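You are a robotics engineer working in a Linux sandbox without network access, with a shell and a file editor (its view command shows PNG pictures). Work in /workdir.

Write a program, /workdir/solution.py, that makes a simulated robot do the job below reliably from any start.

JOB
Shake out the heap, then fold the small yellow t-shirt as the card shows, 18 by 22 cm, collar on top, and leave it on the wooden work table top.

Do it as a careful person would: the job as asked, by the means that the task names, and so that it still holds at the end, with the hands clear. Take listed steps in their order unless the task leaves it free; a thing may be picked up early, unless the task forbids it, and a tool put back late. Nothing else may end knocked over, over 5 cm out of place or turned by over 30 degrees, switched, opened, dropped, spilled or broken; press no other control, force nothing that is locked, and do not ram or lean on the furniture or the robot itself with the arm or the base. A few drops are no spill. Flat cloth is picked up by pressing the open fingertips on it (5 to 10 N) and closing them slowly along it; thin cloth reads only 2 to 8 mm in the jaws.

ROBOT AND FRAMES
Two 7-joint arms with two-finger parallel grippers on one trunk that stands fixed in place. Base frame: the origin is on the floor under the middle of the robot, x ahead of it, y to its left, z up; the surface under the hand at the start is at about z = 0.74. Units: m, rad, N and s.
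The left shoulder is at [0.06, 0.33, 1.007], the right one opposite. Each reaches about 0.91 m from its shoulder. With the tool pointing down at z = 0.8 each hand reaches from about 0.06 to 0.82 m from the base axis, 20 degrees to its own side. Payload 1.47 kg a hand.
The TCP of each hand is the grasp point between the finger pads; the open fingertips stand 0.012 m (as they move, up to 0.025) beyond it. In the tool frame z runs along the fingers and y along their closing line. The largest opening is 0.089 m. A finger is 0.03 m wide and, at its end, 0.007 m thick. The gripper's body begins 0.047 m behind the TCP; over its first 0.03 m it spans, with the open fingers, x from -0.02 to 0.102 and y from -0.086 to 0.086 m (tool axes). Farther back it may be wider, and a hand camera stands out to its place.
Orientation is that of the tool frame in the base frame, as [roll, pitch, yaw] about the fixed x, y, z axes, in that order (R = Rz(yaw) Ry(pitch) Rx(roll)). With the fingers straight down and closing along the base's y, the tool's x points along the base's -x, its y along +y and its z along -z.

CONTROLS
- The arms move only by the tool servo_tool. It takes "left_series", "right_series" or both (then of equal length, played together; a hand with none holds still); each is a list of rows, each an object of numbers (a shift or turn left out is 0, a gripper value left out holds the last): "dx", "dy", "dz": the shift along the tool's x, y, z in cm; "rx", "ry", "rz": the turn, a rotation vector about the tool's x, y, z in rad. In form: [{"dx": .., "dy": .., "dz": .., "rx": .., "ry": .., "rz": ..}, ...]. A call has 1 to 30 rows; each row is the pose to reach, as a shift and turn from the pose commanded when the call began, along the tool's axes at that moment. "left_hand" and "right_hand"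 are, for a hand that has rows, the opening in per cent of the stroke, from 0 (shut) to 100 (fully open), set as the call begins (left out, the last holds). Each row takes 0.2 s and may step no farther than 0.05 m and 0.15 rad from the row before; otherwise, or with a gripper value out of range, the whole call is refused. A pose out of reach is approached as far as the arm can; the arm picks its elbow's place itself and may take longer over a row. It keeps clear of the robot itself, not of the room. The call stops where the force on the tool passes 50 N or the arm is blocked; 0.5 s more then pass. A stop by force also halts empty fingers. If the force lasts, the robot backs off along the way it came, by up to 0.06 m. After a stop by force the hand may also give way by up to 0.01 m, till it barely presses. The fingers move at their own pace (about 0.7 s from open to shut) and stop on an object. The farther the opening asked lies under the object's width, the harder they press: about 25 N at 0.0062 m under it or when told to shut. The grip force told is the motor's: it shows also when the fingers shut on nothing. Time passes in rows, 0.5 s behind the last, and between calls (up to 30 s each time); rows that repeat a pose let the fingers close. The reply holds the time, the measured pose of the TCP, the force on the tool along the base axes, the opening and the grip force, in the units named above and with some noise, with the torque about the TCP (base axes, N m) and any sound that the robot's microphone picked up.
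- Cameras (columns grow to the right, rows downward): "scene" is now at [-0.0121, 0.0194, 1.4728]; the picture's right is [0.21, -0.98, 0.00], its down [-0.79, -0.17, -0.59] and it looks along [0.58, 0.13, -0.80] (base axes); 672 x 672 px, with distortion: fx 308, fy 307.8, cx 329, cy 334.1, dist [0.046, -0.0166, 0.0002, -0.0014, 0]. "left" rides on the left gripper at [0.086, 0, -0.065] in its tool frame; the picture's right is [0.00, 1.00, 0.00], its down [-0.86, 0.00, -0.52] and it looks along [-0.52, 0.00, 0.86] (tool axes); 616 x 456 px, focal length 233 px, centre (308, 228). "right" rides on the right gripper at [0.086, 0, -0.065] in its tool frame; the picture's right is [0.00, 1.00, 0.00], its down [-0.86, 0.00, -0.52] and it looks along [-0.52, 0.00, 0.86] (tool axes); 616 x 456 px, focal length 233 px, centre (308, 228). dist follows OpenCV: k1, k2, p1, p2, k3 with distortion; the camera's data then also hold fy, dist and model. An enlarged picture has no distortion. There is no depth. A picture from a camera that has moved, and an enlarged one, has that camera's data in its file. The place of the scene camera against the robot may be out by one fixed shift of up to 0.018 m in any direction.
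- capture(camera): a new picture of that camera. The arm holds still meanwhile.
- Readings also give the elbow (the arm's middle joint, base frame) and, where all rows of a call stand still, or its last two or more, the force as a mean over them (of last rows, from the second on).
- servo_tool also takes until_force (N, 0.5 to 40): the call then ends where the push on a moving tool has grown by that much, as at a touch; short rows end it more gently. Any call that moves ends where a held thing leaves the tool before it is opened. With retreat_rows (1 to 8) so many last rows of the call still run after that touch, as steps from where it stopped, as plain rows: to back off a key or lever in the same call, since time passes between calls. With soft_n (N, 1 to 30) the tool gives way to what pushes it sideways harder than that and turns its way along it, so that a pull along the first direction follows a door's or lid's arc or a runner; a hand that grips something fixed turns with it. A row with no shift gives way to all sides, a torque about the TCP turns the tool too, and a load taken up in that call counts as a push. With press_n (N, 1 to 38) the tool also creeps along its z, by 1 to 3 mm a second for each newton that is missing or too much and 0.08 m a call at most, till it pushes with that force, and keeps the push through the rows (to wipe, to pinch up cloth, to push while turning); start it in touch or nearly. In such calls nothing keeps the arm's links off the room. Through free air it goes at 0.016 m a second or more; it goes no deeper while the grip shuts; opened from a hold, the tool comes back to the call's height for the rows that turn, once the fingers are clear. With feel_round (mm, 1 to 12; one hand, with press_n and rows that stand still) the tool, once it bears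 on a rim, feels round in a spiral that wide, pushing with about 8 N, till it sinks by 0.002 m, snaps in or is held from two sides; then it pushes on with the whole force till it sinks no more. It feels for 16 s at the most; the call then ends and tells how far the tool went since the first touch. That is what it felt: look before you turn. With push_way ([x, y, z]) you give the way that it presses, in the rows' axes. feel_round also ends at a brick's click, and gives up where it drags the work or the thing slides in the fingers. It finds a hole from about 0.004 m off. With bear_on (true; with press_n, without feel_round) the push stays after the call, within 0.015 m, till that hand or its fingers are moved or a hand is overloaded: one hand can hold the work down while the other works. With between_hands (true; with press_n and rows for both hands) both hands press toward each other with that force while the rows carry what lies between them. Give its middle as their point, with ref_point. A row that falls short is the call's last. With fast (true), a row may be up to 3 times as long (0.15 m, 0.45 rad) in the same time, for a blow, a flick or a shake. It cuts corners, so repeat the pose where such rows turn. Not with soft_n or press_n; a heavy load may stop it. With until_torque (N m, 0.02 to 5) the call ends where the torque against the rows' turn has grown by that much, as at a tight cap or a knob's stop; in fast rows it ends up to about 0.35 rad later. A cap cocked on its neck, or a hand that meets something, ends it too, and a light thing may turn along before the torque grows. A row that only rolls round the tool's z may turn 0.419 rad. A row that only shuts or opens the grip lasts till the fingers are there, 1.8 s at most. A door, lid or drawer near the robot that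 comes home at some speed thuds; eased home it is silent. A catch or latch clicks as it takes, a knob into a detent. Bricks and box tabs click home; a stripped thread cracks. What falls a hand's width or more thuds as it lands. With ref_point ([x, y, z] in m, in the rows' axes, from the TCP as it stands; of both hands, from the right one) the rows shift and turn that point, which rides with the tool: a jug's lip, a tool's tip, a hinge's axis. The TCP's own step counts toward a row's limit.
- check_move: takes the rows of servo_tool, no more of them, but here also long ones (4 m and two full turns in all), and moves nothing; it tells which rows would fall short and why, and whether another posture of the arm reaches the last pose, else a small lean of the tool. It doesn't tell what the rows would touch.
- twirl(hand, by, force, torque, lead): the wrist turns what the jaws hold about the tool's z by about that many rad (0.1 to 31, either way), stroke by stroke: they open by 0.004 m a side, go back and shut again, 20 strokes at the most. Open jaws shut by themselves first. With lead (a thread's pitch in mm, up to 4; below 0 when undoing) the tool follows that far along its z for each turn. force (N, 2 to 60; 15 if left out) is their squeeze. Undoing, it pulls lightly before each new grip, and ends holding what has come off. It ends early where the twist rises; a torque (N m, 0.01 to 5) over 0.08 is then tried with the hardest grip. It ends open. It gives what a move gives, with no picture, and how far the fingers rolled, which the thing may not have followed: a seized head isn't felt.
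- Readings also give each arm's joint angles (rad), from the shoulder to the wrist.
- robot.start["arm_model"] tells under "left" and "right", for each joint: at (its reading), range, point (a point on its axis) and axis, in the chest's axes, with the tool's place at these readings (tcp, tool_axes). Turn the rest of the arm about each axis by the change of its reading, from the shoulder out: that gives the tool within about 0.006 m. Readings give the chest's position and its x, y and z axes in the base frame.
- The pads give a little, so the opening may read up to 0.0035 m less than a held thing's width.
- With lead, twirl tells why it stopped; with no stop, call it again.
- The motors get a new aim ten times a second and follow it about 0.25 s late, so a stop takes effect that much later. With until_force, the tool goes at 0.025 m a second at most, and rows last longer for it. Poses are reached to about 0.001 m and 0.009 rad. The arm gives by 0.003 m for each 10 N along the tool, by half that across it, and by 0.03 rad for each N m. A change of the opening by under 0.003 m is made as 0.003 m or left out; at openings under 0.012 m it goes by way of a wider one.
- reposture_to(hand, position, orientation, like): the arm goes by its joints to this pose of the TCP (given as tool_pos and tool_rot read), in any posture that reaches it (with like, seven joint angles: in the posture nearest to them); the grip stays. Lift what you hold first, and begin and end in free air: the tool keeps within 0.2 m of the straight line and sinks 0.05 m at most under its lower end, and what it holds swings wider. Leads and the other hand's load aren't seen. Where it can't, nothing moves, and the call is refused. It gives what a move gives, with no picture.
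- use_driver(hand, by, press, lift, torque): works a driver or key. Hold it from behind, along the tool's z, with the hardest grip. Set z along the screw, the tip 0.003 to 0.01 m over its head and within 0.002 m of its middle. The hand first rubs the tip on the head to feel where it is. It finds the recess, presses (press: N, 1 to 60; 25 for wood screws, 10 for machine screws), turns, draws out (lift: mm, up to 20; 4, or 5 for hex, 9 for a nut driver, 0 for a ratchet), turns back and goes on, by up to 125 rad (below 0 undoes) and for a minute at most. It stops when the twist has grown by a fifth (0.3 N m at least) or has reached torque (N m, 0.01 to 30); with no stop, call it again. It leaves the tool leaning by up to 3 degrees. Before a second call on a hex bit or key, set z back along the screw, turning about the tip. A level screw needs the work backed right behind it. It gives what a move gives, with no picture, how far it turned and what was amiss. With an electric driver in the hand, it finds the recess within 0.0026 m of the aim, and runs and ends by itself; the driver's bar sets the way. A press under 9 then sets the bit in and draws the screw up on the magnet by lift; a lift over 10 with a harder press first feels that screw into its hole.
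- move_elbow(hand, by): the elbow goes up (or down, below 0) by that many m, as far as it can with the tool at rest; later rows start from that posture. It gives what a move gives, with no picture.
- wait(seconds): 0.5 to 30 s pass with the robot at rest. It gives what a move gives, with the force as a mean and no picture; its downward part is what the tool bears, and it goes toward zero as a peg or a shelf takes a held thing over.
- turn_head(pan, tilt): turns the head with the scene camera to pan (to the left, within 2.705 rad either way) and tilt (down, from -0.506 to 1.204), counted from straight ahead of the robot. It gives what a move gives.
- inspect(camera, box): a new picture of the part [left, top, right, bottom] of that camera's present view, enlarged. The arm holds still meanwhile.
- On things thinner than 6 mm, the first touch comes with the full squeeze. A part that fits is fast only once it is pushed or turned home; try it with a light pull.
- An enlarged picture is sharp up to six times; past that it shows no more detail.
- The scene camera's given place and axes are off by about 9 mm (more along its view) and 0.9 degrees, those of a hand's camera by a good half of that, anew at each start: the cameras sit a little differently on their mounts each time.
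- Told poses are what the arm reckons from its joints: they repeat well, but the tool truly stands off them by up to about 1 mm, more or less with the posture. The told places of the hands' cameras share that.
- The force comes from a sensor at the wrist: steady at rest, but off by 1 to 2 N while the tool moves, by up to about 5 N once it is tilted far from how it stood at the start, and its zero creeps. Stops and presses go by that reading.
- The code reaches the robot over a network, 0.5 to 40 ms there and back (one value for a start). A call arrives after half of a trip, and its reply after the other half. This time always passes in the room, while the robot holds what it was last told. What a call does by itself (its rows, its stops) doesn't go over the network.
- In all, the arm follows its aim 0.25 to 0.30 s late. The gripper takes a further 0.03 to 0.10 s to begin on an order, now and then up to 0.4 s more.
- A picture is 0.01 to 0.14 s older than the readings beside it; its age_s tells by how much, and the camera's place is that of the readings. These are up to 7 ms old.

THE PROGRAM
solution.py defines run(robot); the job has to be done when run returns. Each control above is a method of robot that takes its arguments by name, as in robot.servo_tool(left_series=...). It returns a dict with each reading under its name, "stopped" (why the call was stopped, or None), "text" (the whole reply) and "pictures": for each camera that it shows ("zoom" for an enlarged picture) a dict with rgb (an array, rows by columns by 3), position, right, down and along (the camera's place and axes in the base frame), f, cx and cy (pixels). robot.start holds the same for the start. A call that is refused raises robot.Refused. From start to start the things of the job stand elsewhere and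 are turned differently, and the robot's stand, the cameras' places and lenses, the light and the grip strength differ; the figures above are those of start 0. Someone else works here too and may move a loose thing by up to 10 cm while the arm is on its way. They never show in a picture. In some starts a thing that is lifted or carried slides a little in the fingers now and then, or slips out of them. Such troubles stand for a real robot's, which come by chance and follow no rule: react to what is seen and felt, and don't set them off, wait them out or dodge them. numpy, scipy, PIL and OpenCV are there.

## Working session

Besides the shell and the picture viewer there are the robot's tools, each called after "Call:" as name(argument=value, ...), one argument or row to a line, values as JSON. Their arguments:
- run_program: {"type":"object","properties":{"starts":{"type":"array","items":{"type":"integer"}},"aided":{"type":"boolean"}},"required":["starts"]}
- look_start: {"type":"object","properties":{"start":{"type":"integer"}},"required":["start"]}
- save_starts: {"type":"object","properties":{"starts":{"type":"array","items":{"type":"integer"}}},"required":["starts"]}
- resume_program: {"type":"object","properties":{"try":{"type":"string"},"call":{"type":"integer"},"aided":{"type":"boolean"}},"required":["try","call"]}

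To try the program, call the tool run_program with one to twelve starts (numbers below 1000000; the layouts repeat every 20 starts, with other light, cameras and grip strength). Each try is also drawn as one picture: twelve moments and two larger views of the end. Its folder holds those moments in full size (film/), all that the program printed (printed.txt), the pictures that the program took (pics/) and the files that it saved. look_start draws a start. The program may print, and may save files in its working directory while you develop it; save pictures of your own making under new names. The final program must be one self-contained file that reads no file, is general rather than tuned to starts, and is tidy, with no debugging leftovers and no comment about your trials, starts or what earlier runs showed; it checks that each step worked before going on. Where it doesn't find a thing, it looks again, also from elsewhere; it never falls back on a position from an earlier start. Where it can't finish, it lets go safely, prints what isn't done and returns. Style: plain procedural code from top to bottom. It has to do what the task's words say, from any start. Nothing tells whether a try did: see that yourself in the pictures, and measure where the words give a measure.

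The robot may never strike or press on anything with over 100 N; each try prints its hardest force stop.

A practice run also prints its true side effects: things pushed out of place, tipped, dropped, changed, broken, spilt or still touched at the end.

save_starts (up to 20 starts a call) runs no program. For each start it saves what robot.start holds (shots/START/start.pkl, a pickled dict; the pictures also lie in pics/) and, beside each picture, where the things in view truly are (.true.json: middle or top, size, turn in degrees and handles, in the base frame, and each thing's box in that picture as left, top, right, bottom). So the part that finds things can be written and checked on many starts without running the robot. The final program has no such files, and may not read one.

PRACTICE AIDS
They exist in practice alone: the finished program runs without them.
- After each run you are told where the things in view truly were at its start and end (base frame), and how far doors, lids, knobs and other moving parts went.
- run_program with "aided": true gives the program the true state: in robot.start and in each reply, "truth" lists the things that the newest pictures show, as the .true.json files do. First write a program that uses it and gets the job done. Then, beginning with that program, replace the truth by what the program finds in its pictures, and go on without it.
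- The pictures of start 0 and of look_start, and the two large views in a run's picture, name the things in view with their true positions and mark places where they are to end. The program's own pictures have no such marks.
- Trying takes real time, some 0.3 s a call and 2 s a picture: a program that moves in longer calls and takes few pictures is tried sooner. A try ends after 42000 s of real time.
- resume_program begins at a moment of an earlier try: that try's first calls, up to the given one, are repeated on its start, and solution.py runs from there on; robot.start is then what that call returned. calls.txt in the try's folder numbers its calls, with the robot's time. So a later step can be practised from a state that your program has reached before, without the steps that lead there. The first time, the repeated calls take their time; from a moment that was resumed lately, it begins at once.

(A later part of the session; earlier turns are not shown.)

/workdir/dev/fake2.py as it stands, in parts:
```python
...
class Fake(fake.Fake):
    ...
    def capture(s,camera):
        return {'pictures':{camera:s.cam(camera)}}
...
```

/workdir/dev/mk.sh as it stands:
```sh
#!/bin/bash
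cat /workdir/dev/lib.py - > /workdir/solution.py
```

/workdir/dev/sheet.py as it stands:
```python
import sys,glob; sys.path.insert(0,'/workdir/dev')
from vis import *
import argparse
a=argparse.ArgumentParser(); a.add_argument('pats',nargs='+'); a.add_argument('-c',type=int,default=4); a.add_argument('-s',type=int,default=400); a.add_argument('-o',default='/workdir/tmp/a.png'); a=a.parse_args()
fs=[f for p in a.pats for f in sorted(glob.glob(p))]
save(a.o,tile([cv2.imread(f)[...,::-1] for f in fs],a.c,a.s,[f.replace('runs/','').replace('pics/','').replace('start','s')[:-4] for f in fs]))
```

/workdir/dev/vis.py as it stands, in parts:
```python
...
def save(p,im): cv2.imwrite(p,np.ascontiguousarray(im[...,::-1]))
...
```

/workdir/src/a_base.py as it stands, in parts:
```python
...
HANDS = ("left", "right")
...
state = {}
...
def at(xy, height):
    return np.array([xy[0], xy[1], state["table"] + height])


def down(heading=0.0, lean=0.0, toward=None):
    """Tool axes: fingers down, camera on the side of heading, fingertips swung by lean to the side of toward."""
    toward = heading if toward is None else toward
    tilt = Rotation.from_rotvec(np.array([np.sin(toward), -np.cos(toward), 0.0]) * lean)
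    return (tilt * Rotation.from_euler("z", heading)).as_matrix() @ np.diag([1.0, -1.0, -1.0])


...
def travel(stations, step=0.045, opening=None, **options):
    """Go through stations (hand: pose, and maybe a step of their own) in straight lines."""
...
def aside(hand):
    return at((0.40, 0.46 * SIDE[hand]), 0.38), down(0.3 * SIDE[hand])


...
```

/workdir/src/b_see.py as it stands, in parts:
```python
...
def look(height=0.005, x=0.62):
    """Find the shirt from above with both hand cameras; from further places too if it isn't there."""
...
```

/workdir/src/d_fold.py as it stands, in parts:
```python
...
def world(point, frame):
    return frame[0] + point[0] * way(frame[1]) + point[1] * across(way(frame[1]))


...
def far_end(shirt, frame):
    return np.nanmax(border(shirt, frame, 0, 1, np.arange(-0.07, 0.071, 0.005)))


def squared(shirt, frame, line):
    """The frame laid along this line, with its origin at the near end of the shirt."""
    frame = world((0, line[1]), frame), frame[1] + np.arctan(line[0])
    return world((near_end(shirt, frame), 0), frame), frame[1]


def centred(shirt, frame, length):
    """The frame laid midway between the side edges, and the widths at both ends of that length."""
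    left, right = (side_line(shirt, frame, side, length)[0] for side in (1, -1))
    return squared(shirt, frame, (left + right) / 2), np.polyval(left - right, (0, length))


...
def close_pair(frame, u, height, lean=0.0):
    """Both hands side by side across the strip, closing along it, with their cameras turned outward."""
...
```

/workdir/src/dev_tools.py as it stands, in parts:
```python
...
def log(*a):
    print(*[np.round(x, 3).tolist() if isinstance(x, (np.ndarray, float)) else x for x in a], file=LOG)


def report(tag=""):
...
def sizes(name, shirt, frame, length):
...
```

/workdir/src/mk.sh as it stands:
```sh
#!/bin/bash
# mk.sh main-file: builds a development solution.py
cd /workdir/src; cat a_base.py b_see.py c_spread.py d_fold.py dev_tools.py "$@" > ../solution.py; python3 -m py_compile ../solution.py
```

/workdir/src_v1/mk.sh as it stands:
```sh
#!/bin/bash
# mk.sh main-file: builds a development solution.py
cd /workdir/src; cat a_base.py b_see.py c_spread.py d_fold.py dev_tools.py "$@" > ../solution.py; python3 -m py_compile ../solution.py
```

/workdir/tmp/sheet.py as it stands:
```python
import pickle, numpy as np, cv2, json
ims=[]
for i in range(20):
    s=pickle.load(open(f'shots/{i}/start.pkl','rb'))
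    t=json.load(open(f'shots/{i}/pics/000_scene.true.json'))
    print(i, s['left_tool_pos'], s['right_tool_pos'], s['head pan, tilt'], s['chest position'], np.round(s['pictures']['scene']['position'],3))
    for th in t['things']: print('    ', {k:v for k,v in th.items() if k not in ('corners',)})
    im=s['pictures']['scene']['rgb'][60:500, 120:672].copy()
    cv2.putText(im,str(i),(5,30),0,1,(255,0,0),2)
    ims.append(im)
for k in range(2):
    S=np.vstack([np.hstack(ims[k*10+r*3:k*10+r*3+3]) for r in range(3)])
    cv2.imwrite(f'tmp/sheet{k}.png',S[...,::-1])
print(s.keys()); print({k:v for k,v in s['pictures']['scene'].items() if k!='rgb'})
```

View /workdir/tmp/a.png

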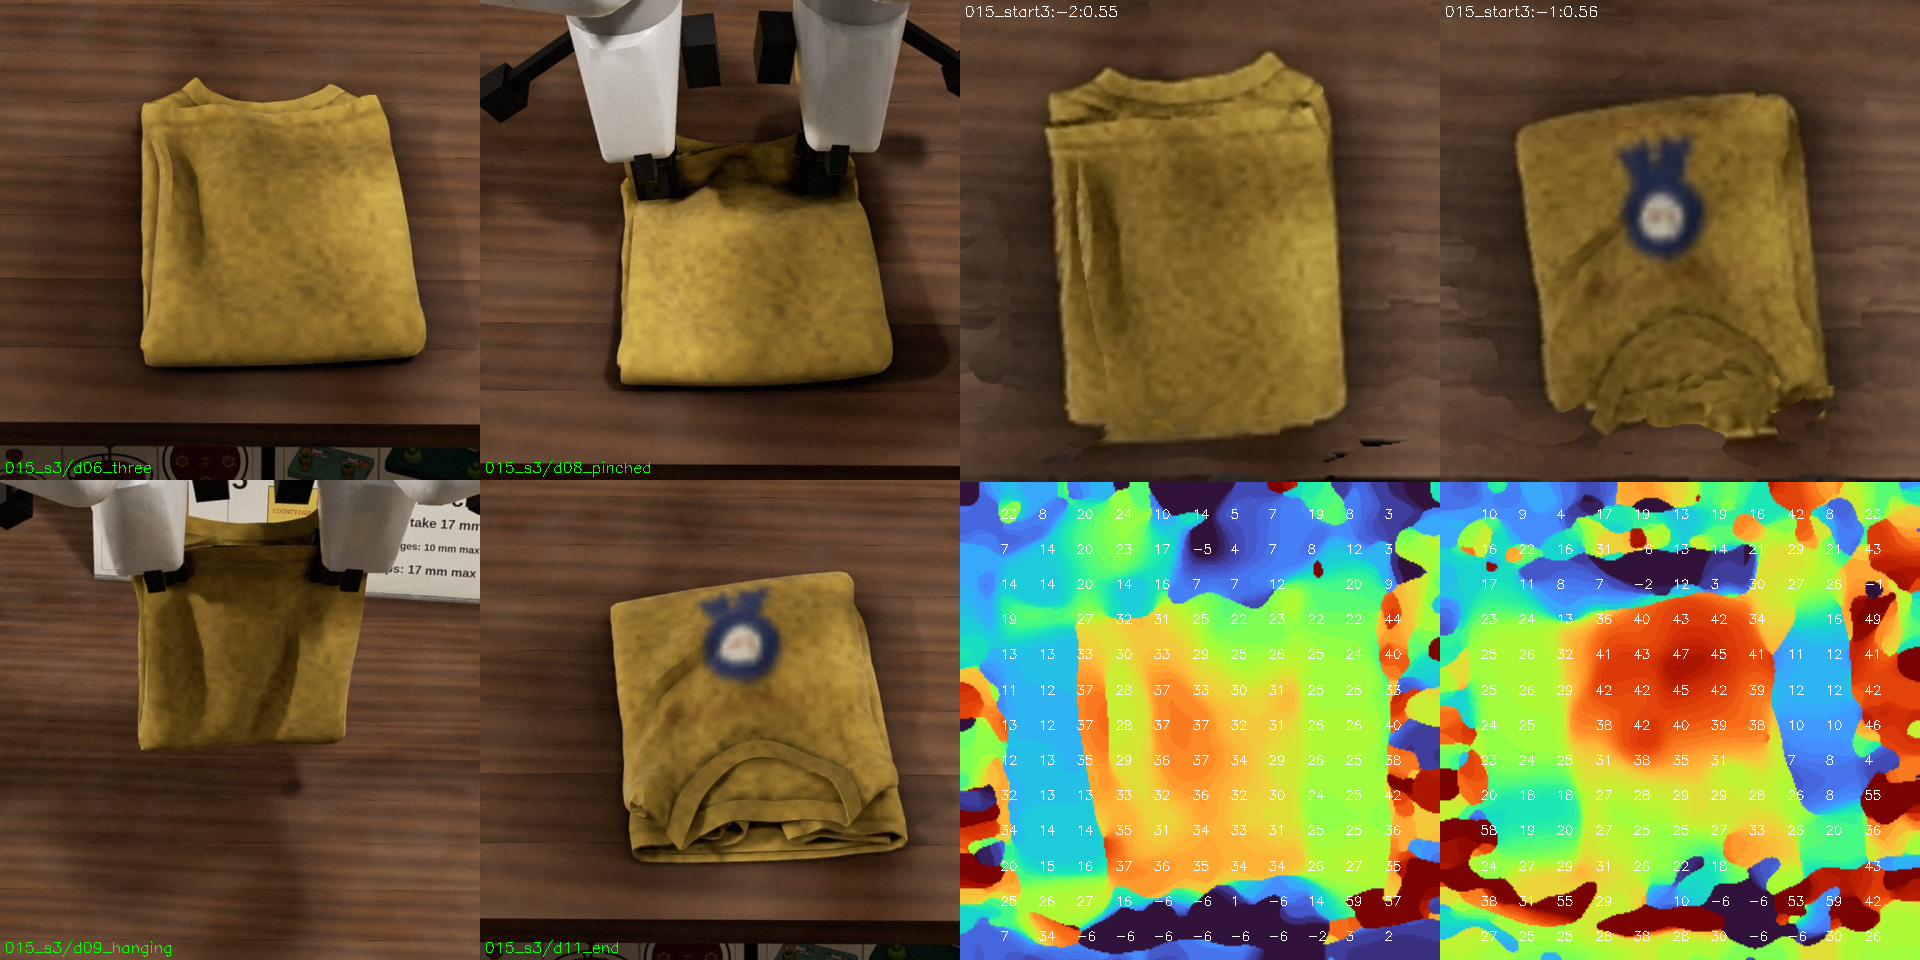

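```bash
cd /workdir; ls runs/009_start3/pics/*left.png; python3 dev/stereo.py 009_start3:2:0.72 009_start3:3:0.72 009_start3:5:0.72 009_start3:5:0.52; cp tmp/a.png tmp/b.png;  python3 dev/sheet.py "runs/009_start3/d0[469]*.jpg" "runs/009_start3/d11*.jpg" -c 4 -s 480; python3 -c "
from PIL import Image
a=Image.open('tmp/a.png');b=Image.open('tmp/b.png');o=Image.new('RGB',(1920,1440));o.paste(a,(0,0));o.paste(b,(0,480));o.save('tmp/a.png')"; grep -v " Q \[\|servo" runs/009_start3/log.txt | cut -c1-200 | sed -n 8,70p
```

```text
runs/009_start3/pics/110_left.png
runs/009_start3/pics/114_left.png
runs/009_start3/pics/119_left.png
runs/009_start3/pics/137_left.png
runs/009_start3/pics/148_left.png
runs/009_start3/pics/165_left.png
runs/009_start3/pics/173_left.png
     T H [[0.438, -0.17, 0.742], [0.428, 0.154, 0.745]] S [[0.764, 0.247, 0.748], [0.771, -0.232, 0.747]] N [0.855, 0.008, 0.742] open 1.0 top 0.762 {}
fit [0.658, 0.0, 0.032, -0.017, 0.409] 0.977
## flat frame [0.428, -0.008] 0.032
   L [0.165, 0.166, 0.165, 0.165, 0.164, 0.163, 0.165, 0.164, 0.165, 0.165, 0.164, 0.165, 0.205, 0.218, 0.233, 0.245, 0.254, 0.244, 0.213, 0.182, 0.136, 0.081]
   R [-0.162, -0.164, -0.165, -0.166, -0.164, -0.165, -0.166, -0.164, -0.165, -0.164, -0.164, -0.163, -0.204, -0.216, -0.227, -0.242, -0.248, -0.229, -0.205, -0.176, -0.123, -0.077]
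   near [-0.001, -0.002, 0.0, 0.001, -0.001, 0.0, 0.001, -0.001, 0.0]
   far [0.427, 0.436, 0.442, 0.433, 0.43, 0.43, 0.435, 0.44, 0.428]
   side left u 0.015 jaws 0.158 width 0.09
   side right u 0.329 jaws 0.242 width 0.09
  pressed t 135.1 | l [0.452, -0.168, 0.743] F [-1.2, 0.8, 6.5] w 0.0359 | r [0.767, -0.239, 0.744] F [-0.5, 0.6, 5.5] w 0.0355
     T H [[0.439, -0.171, 0.742], [0.428, 0.154, 0.745]] S [[0.764, 0.247, 0.748], [0.772, -0.232, 0.744]] N [0.855, 0.008, 0.742] open 1.0 top 0.762 {}
  closed t 136.7 | l [0.453, -0.167, 0.744] F [0.8, 0.4, 5.1] w 0.0025 | r [0.768, -0.238, 0.744] F [-0.1, 1.6, 5.5] w 0.0025
     T H [[0.447, -0.168, 0.742], [0.422, 0.139, 0.744]] S [[0.757, 0.239, 0.748], [0.774, -0.236, 0.742]] N [0.852, 0.0, 0.742] open 0.99 top 0.762 {}
  folded t 141.1 | l [0.448, -0.057, 0.761] F [0.6, 0.6, -0.4] w 0.0025 | r [0.758, 0.036, 0.762] F [-0.2, 0.6, -0.3] w 0.0025
     T H [[0.443, -0.058, 0.759], [0.422, 0.139, 0.744]] S [[0.757, 0.239, 0.748], [0.764, 0.037, 0.763]] N [0.853, 0.001, 0.742] open 0.75 top 0.779 {}
  released t 144.4 | l [0.429, 0.004, 0.842] F [0.6, 0.8, -0.5] w 0.0405 | r [0.733, 0.077, 0.845] F [0.4, 0.7, 0.2] w 0.0405
     T H [[0.44, -0.047, 0.75], [0.422, 0.139, 0.744]] S [[0.757, 0.239, 0.748], [0.759, 0.033, 0.758]] N [0.853, 0.001, 0.742] open 0.76 top 0.771 {}
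REPOSTURE left [-0.792, 0.452, 1.475, 1.531, -0.656, 1.309, 0.702]
look t 153.8 | l [0.619, 0.151, 1.1] F [0.5, -0.1, -0.1] w 0.0887 | r [0.621, -0.15, 1.102] F [-0.2, 0.1, -0.2] w 0.0883
     T H [[0.44, -0.047, 0.75], [0.422, 0.139, 0.744]] S [[0.757, 0.239, 0.748], [0.759, 0.033, 0.758]] N [0.853, 0.001, 0.742] open 0.76 top 0.771 {}
## one frame [0.425, -0.021] 0.048
   L [0.164, 0.165, 0.166, 0.165, 0.164, 0.163, 0.164, 0.165, 0.164, 0.165, 0.164, 0.165, 0.206, 0.221, 0.234, 0.245, 0.256, 0.248, 0.215, 0.186, 0.137, 0.082]
   R [-0.093, -0.094, -0.093, -0.093, -0.092, -0.091, -0.09, -0.091, -0.09, -0.091, -0.09, -0.089, -0.088, -0.087, -0.088, -0.087, -0.088, -0.087, -0.086, -0.087, -0.086, -0.075]
   near [-0.005, -0.005, -0.004, 0.001, 0.0, 0.001, 0.0, -0.001, 0.0]
   far [0.425, 0.438, 0.439, 0.432, 0.429, 0.43, 0.435, 0.438, 0.429]
   crease [-0.094, -0.086] 0.001
   side right u 0.018 jaws 0.16 width 0.086
   side left u 0.334 jaws 0.25 width 0.093
  pressed t 159.0 | l [0.749, 0.246, 0.743] F [-1.1, -0.2, 5.3] w 0.0355 | r [0.438, 0.141, 0.744] F [-1.6, -1.3, 7.2] w 0.0359
     T H [[0.44, -0.047, 0.75], [0.422, 0.14, 0.741]] S [[0.76, 0.24, 0.743], [0.759, 0.033, 0.758]] N [0.853, 0.001, 0.742] open 0.76 top 0.771 {}
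MISSED
  missed t 160.6 | l [0.75, 0.245, 0.743] F [0.1, -1.4, 5.7] w 0.0021 | r [0.438, 0.141, 0.744] F [0.0, -0.4, 6.0] w 0.0
     T H [[0.437, -0.033, 0.75], [0.424, 0.15, 0.741]] S [[0.763, 0.247, 0.743], [0.757, 0.043, 0.757]] N [0.852, 0.011, 0.742] open 0.76 top 0.77 {}
  released t 162.7 | l [0.745, 0.246, 0.828] F [0.1, -0.2, 0.1] w 0.0488 | r [0.434, 0.14, 0.831] F [0.0, 0.2, 0.5] w 0.0485
     T H [[0.437, -0.034, 0.75], [0.423, 0.144, 0.742]] S [[0.763, 0.237, 0.742], [0.757, 0.043, 0.757]] N [0.852, 0.011, 0.742] open 0.75 top 0.77 {}
look t 166.5 | l [0.619, 0.149, 1.102] F [0.5, 0.1, 0.0] w 0.0887 | r [0.62, -0.152, 1.101] F [0.2, 0.4, 0.1] w 0.0887
     T H [[0.437, -0.034, 0.75], [0.423, 0.144, 0.742]] S [[0.763, 0.237, 0.742], [0.757, 0.043, 0.757]] N [0.852, 0.011, 0.742] open 0.75 top 0.77 {}
   side right u 0.015 jaws 0.158 width 0.086
   side left u 0.33 jaws 0.241 width 0.093
  pressed t 171.2 | l [0.748, 0.233, 0.743] F [-0.5, 0.3, 4.8] w 0.0352 | r [0.437, 0.138, 0.744] F [-0.4, -0.8, 5.6] w 0.0359
     T H [[0.437, -0.034, 0.75], [0.424, 0.145, 0.742]] S [[0.761, 0.244, 0.741], [0.757, 0.043, 0.757]] N [0.852, 0.01, 0.742] open 0.76 top 0.77 {}
  closed t 172.7 | l [0.748, 0.232, 0.743] F [-1.1, -1.0, 5.9] w 0.0025 | r [0.439, 0.137, 0.744] F [0.8, -1.0, 5.2] w 0.0036
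     T H [[0.437, -0.026, 0.75], [0.426, 0.138, 0.742]] S [[0.76, 0.233, 0.742], [0.757, 0.053, 0.756]] N [0.852, 0.02, 0.742] open 0.74 top 0.77 {}
  folded t 176.2 | l [0.759, -0.03, 0.768] F [0.9, 0.0, 0.5] w 0.0025 | r [0.44, 0.022, 0.761] F [0.2, 0.6, -0.1] w 0.0036
     T H [[0.436, -0.03, 0.75], [0.428, 0.024, 0.757]] S [[0.771, -0.029, 0.772], [0.761, 0.043, 0.755]] N [0.852, 0.02, 0.742] open 0.49 top 0.781 {}
  released t 178.9 | l [0.738, -0.071, 0.851] F [1.1, -0.2, 0.6] w 0.0405 | r [0.426, -0.04, 0.842] F [0.1, 0.7, 0.1] w 0.0405
     T H [[0.436, -0.03, 0.75], [0.428, 0.014, 0.76]] S [[0.761, -0.037, 0.767], [0.761, 0.046, 0.753]] N [0.852, 0.02, 0.742] open 0.49 top 0.769 {}
REPOSTURE right [-0.81, 0.489, 1.527, 1.532, -0.707, 1.332, 0.731]
look t 188.9 | l [0.619, 0.15, 1.101] F [0.6, 0.0, -0.2] w 0.0887 | r [0.619, -0.15, 1.1] F [-0.3, 0.2, -0.4] w 0.0887
     T H [[0.436, -0.03, 0.75], [0.428, 0.014, 0.76]] S [[0.761, -0.037, 0.767], [0.761, 0.046, 0.753]] N [0.852, 0.02, 0.742] open 0.49 top 0.769 {}
## two frame [0.42, -0.009] 0.067
   L [0.089, 0.09, 0.089, 0.09, 0.09, 0.091, 0.09, 0.088, 0.089, 0.09, 0.088, 0.089, 0.088, 0.088, 0.089, 0.087, 0.088, 0.087, 0.087, 0.088, 0.087, 0.081]
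   R [-0.089, -0.09, -0.09, -0.089, -0.09, -0.09, -0.089, -0.09, -0.088, -0.089, -0.088, -0.088, -0.089, -0.089, -0.088, -0.087, -0.089, -0.088, -0.087, -0.087, -0.086, -0.079]
   near [-0.003, -0.001, -0.0, 0.001, 0.003, -0.002, -0.001, 0.001, -0.0]
   far [0.428, 0.44, 0.441, 0.432, 0.432, 0.433, 0.438, 0.443, 0.431]
   widths [0.181, 0.174]
  pressed t 193.5 | l [0.42, 0.064, 0.743] F [-0.1, 0.1, 1.0] w 0.0359 | r [0.429, -0.082, 0.743] F [-1.9, -1.2, 5.4] w 0.0359
     T H [[0.436, -0.03, 0.75], [0.428, 0.014, 0.76]] S [[0.761, -0.037, 0.767], [0.761, 0.046, 0.753]] N [0.852, 0.02, 0.742] open 0.5 top 0.769 {}
  closed t 195.2 | l [0.421, 0.064, 0.745] F [1.5, -0.1, 4.9] w 0.0029 | r [0.431, -0.08, 0.744] F [0.5, 0.1, 6.4] w 0.0029
     T H [[0.424, -0.032, 0.754], [0.414, 0.012, 0.758]] S [[0.748, -0.038, 0.767], [0.748, 0.047, 0.753]] N [0.839, 0.02, 0.742] open 0.49 top 0.769 {}
   collar seen 0.347 hem -0.001
Traceback (most recent call last):
  File "solution.py", line 1014, in run
```

View /workdir/tmp/a.png

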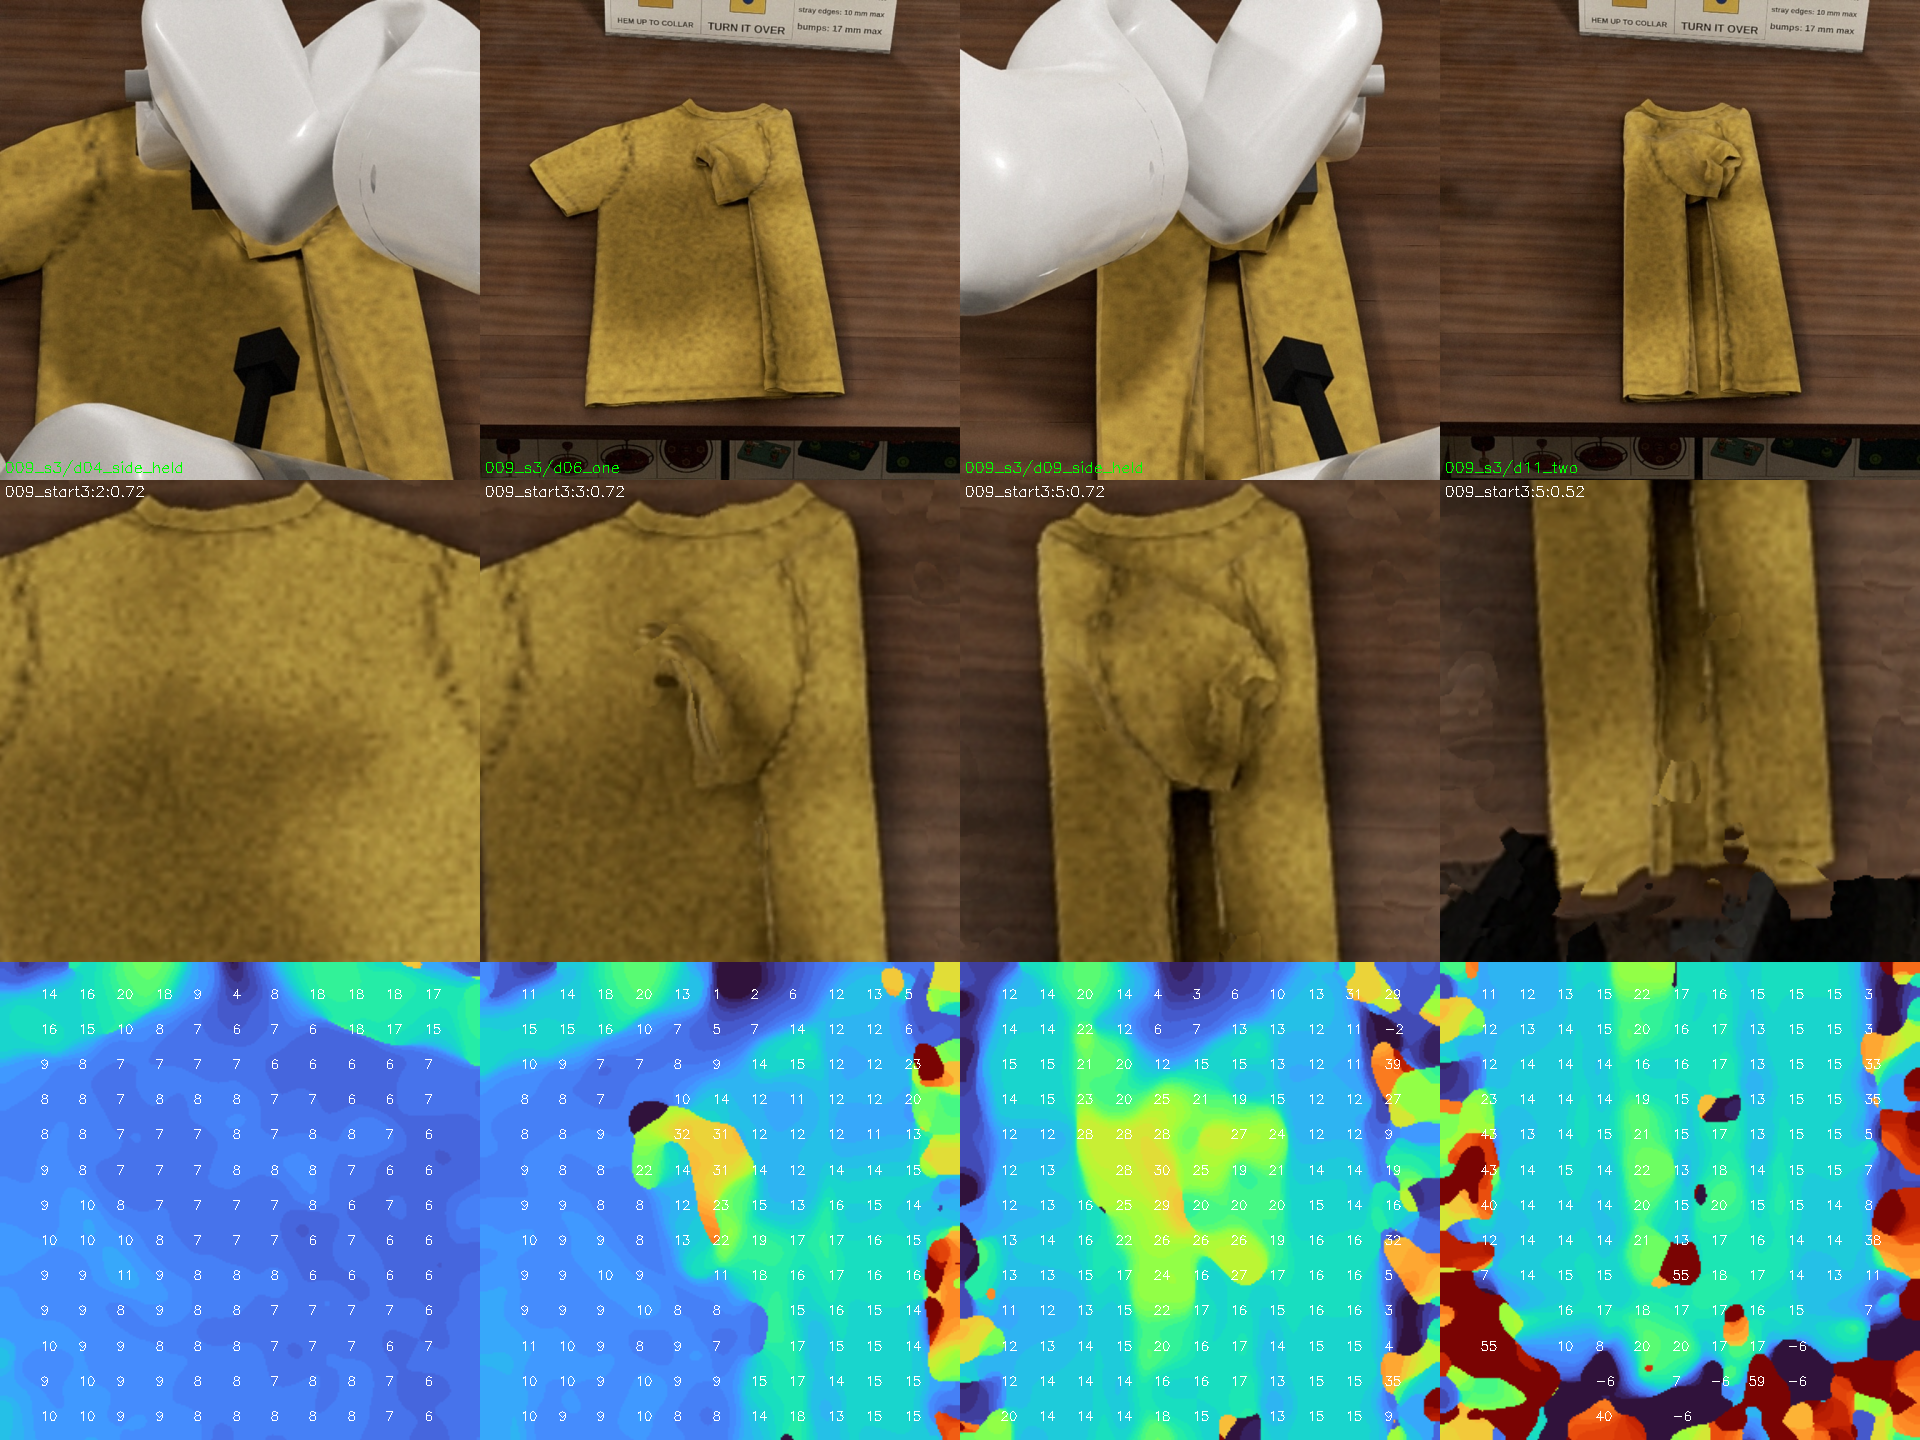

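```bash
cd /workdir; tail -8 runs/015_start3/calls.txt; cat > src/x_pat.py <<'E'

def quick(robot, mounts):
    state.update(robot=robot, reply=robot.start, table=0.74, shut=set(), held=[], edge=0.404)
    state["scene"] = robot.capture(camera="scene")["pictures"]["scene"]
    state["mount"] = {h: (np.array(e) / 1000, np.array(m)) for h, (m, e) in zip(HANDS, mounts)}


def run(robot):
    try:
        log("start", time.strftime("%H:%M:%S"))
        quick(robot, [([-95.75, 60.5, 102.0, 62.25], [-1.398, -1.054, 9.753, 1.081, -1.505, -4.065]),
                      ([-95.5, 59.25, 77.75, 58.5], [4.373, -3.739, -4.588, 0.329, 1.596, 1.496])])
        frame = (np.array([0.443, -0.007]), 0.116)
        travel([close_pair(frame, 0.175, 0.1)], 0.1, 25, fast=True)
        travel([close_pair(frame, 0.175, 0.05), dict(close_pair(frame, 0.175, 0.008), step=0.025), close_pair(frame, 0.175, 0.008)])
        report("pat sides")
        travel([close_pair(frame, 0.175, 0.07)])
        report("up")
        spot = lambda u, h: {"right": (at(world((u, 0), frame), h), down(frame[1]))}
        travel([{"left": aside("left")}, spot(0.175, 0.08)], 0.1, 55, fast=True)
        for u in (0.175, 0.13):
            travel([spot(u, 0.055), dict(spot(u, 0.01), step=0.025), spot(u, 0.01)])
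            report("pat")
            travel([spot(u, 0.06)])
            report("up")
        shirt = look(0.012, 0.56)
        frame, widths = centred(shirt, squared(shirt, frame, (0, 0)), 0.19)
        sizes("end", shirt, frame, 0.22)
        log("   widths", widths, "length", far_end(shirt, frame), "print", len(shirt["print"]))
    except Exception:
        log(traceback.format_exc())
        print("CRASH")
    log("end", time.strftime("%H:%M:%S"))
E
src/mk.sh x_pat.py
```

```text
162 221.6 s inspect
163 224.3 s servo_tool
164 226.4 s servo_tool
165 228.9 s servo_tool
166 229.6 s servo_tool
167 229.7 s capture
168 229.7 s capture
169 229.8 s inspect
```

Call:
resume_program(
  try="015_start3",
  call=166,
  aided=true,
)

```text
start 3: the program ran to its end; ended at 246 s after 14 calls; force stops 0; side effects: none; picture: runs/016_start3/film.png
truly, at the start (base frame, m): wooden work table top top [0.805, -0.105, 0.74], turned -90.0 degrees; small yellow t-shirt middle [0.579, 0.152, 0.774], its own corners (two of the hem, then the upper outer ends) [[0.648, 0.152, 0.742], [0.591, 0.152, 0.741], [0.55, 0.246, 0.741], [0.638, 0.07, 0.745]], the middle of its top edge [0.488, 0.157, 0.741], 21% lying open
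truly, at the end (base frame, m): wooden work table top top [0.805, -0.105, 0.74], turned -90.0 degrees; small yellow t-shirt middle [0.555, 0.005, 0.752], its own corners (two of the hem, then the upper outer ends) [[0.453, -0.03, 0.753], [0.463, 0.025, 0.76], [0.538, -0.057, 0.749], [0.54, 0.028, 0.759]], the middle of its top edge [0.462, -0.004, 0.754], 25% lying open
truly, parts that move: evening pill organizer tuesday lid turns from 0 (shut) to 110 (open) degrees: -0 at the start, -0 to -0 on the way, -0 at the end; evening pill organizer monday lid turns from 0 (shut) to 110 (open) degrees: -0 at the start, -0 to -0 on the way, -0 at the end
```

```bash
cd /workdir; d=$(ls -d runs/016*); grep -v " Q \[" $d/log.txt | cut -c1-200 | tail -42; python3 dev/stereo.py 015_start3:-1:0.56 016_start3:-1:0.56; cp tmp/a.png tmp/b.png; python3 dev/sheet.py "$d/d02*.jpg" -c 1 -s 900; python3 -c "
from PIL import Image
a=Image.open('tmp/a.png');b=Image.open('tmp/b.png');o=Image.new('RGB',(1920,960));o.paste(a,(0,0));o.paste(b,(960,0));o.save('tmp/a.png')"
```

```text
start 13:47:05
      servo 6 rows 2.7 s 9 real   GAP 0.138
      servo 5 rows 1.6 s 29 real   GAP 0.138
pat sides t 233.9 | l [0.61, 0.072, 0.751] F [-0.3, 0.2, 4.5] w 0.0224 | r [0.625, -0.045, 0.752] F [-1.3, -0.1, 6.0] w 0.0224
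     T H [[0.454, -0.03, 0.753], [0.465, 0.025, 0.76]] S [[0.539, -0.057, 0.749], [0.54, 0.028, 0.76]] N [0.463, -0.004, 0.756] open 0.25 top 0.78 {}
      servo 2 rows 1.7 s 28 real   GAP 0.138
up t 235.6 | l [0.611, 0.073, 0.807] F [0.2, 0.2, -0.3] w 0.0228 | r [0.623, -0.045, 0.807] F [-0.2, 0.2, -0.2] w 0.0224
     T H [[0.453, -0.03, 0.753], [0.464, 0.025, 0.76]] S [[0.538, -0.057, 0.749], [0.539, 0.028, 0.76]] N [0.462, -0.004, 0.755] open 0.25 top 0.778 {}
      servo 12 rows 3.0 s 10 real   
      servo 4 rows 1.3 s 21 real   
pat t 239.9 | l [0.4, 0.459, 1.12] F [0.2, 0.2, -0.2] w 0.0488 | r [0.616, 0.014, 0.752] F [-0.2, 0.2, 2.3] w 0.0485
     T H [[0.454, -0.03, 0.753], [0.465, 0.025, 0.76]] S [[0.539, -0.057, 0.749], [0.54, 0.028, 0.76]] N [0.462, -0.004, 0.755] open 0.25 top 0.779 {}
      servo 2 rows 1.1 s 23 real   
up t 241.0 | l [0.4, 0.459, 1.12] F [0.3, 0.0, -0.2] w 0.0488 | r [0.616, 0.013, 0.799] F [0.0, 0.0, -0.4] w 0.0485
     T H [[0.454, -0.03, 0.753], [0.464, 0.025, 0.76]] S [[0.539, -0.057, 0.749], [0.539, 0.028, 0.76]] N [0.462, -0.004, 0.755] open 0.25 top 0.778 {}
      servo 4 rows 1.4 s 19 real   
pat t 242.4 | l [0.4, 0.459, 1.12] F [0.2, 0.2, -0.2] w 0.0488 | r [0.573, 0.009, 0.752] F [-0.4, -0.1, 3.2] w 0.0488
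     T H [[0.453, -0.03, 0.753], [0.465, 0.025, 0.76]] S [[0.538, -0.057, 0.748], [0.541, 0.029, 0.753]] N [0.463, -0.003, 0.754] open 0.25 top 0.778 {}
      servo 2 rows 0.9 s 21 real   
up t 243.3 | l [0.4, 0.459, 1.12] F [0.3, 0.2, -0.3] w 0.0488 | r [0.572, 0.007, 0.797] F [0.2, 0.4, -0.3] w 0.0485
     T H [[0.453, -0.03, 0.753], [0.463, 0.025, 0.76]] S [[0.538, -0.057, 0.749], [0.54, 0.028, 0.759]] N [0.462, -0.004, 0.754] open 0.25 top 0.776 {}
      servo 4 rows 1.4 s 4 real   
      servo 1 rows 0.7 s 2 real   
look t 245.4 | l [0.559, 0.147, 1.1] F [0.4, 0.0, -0.1] w 0.0887 | r [0.561, -0.151, 1.102] F [0.4, 0.2, 0.1] w 0.0883
     T H [[0.453, -0.03, 0.753], [0.463, 0.025, 0.76]] S [[0.538, -0.057, 0.749], [0.54, 0.028, 0.759]] N [0.462, -0.004, 0.754] open 0.25 top 0.776 {}
## end frame [0.441, -0.007] 0.12
   L [0.086, 0.089, 0.09, 0.089, 0.088, 0.088, 0.089, 0.089, 0.09, 0.092, 0.078]
   R [-0.084, -0.09, -0.089, -0.087, -0.088, -0.09, -0.09, -0.089, -0.089, -0.091, -0.077]
   near [0.002, -0.001, -0.003, -0.001, -0.0, 0.002, 0.003, 0.003, 0.007]
   far [0.206, 0.212, 0.213, 0.213, 0.212, 0.212, 0.212, 0.211, 0.207]
   widths [0.177, 0.179] length 0.214 print 457
end 13:49:59
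```

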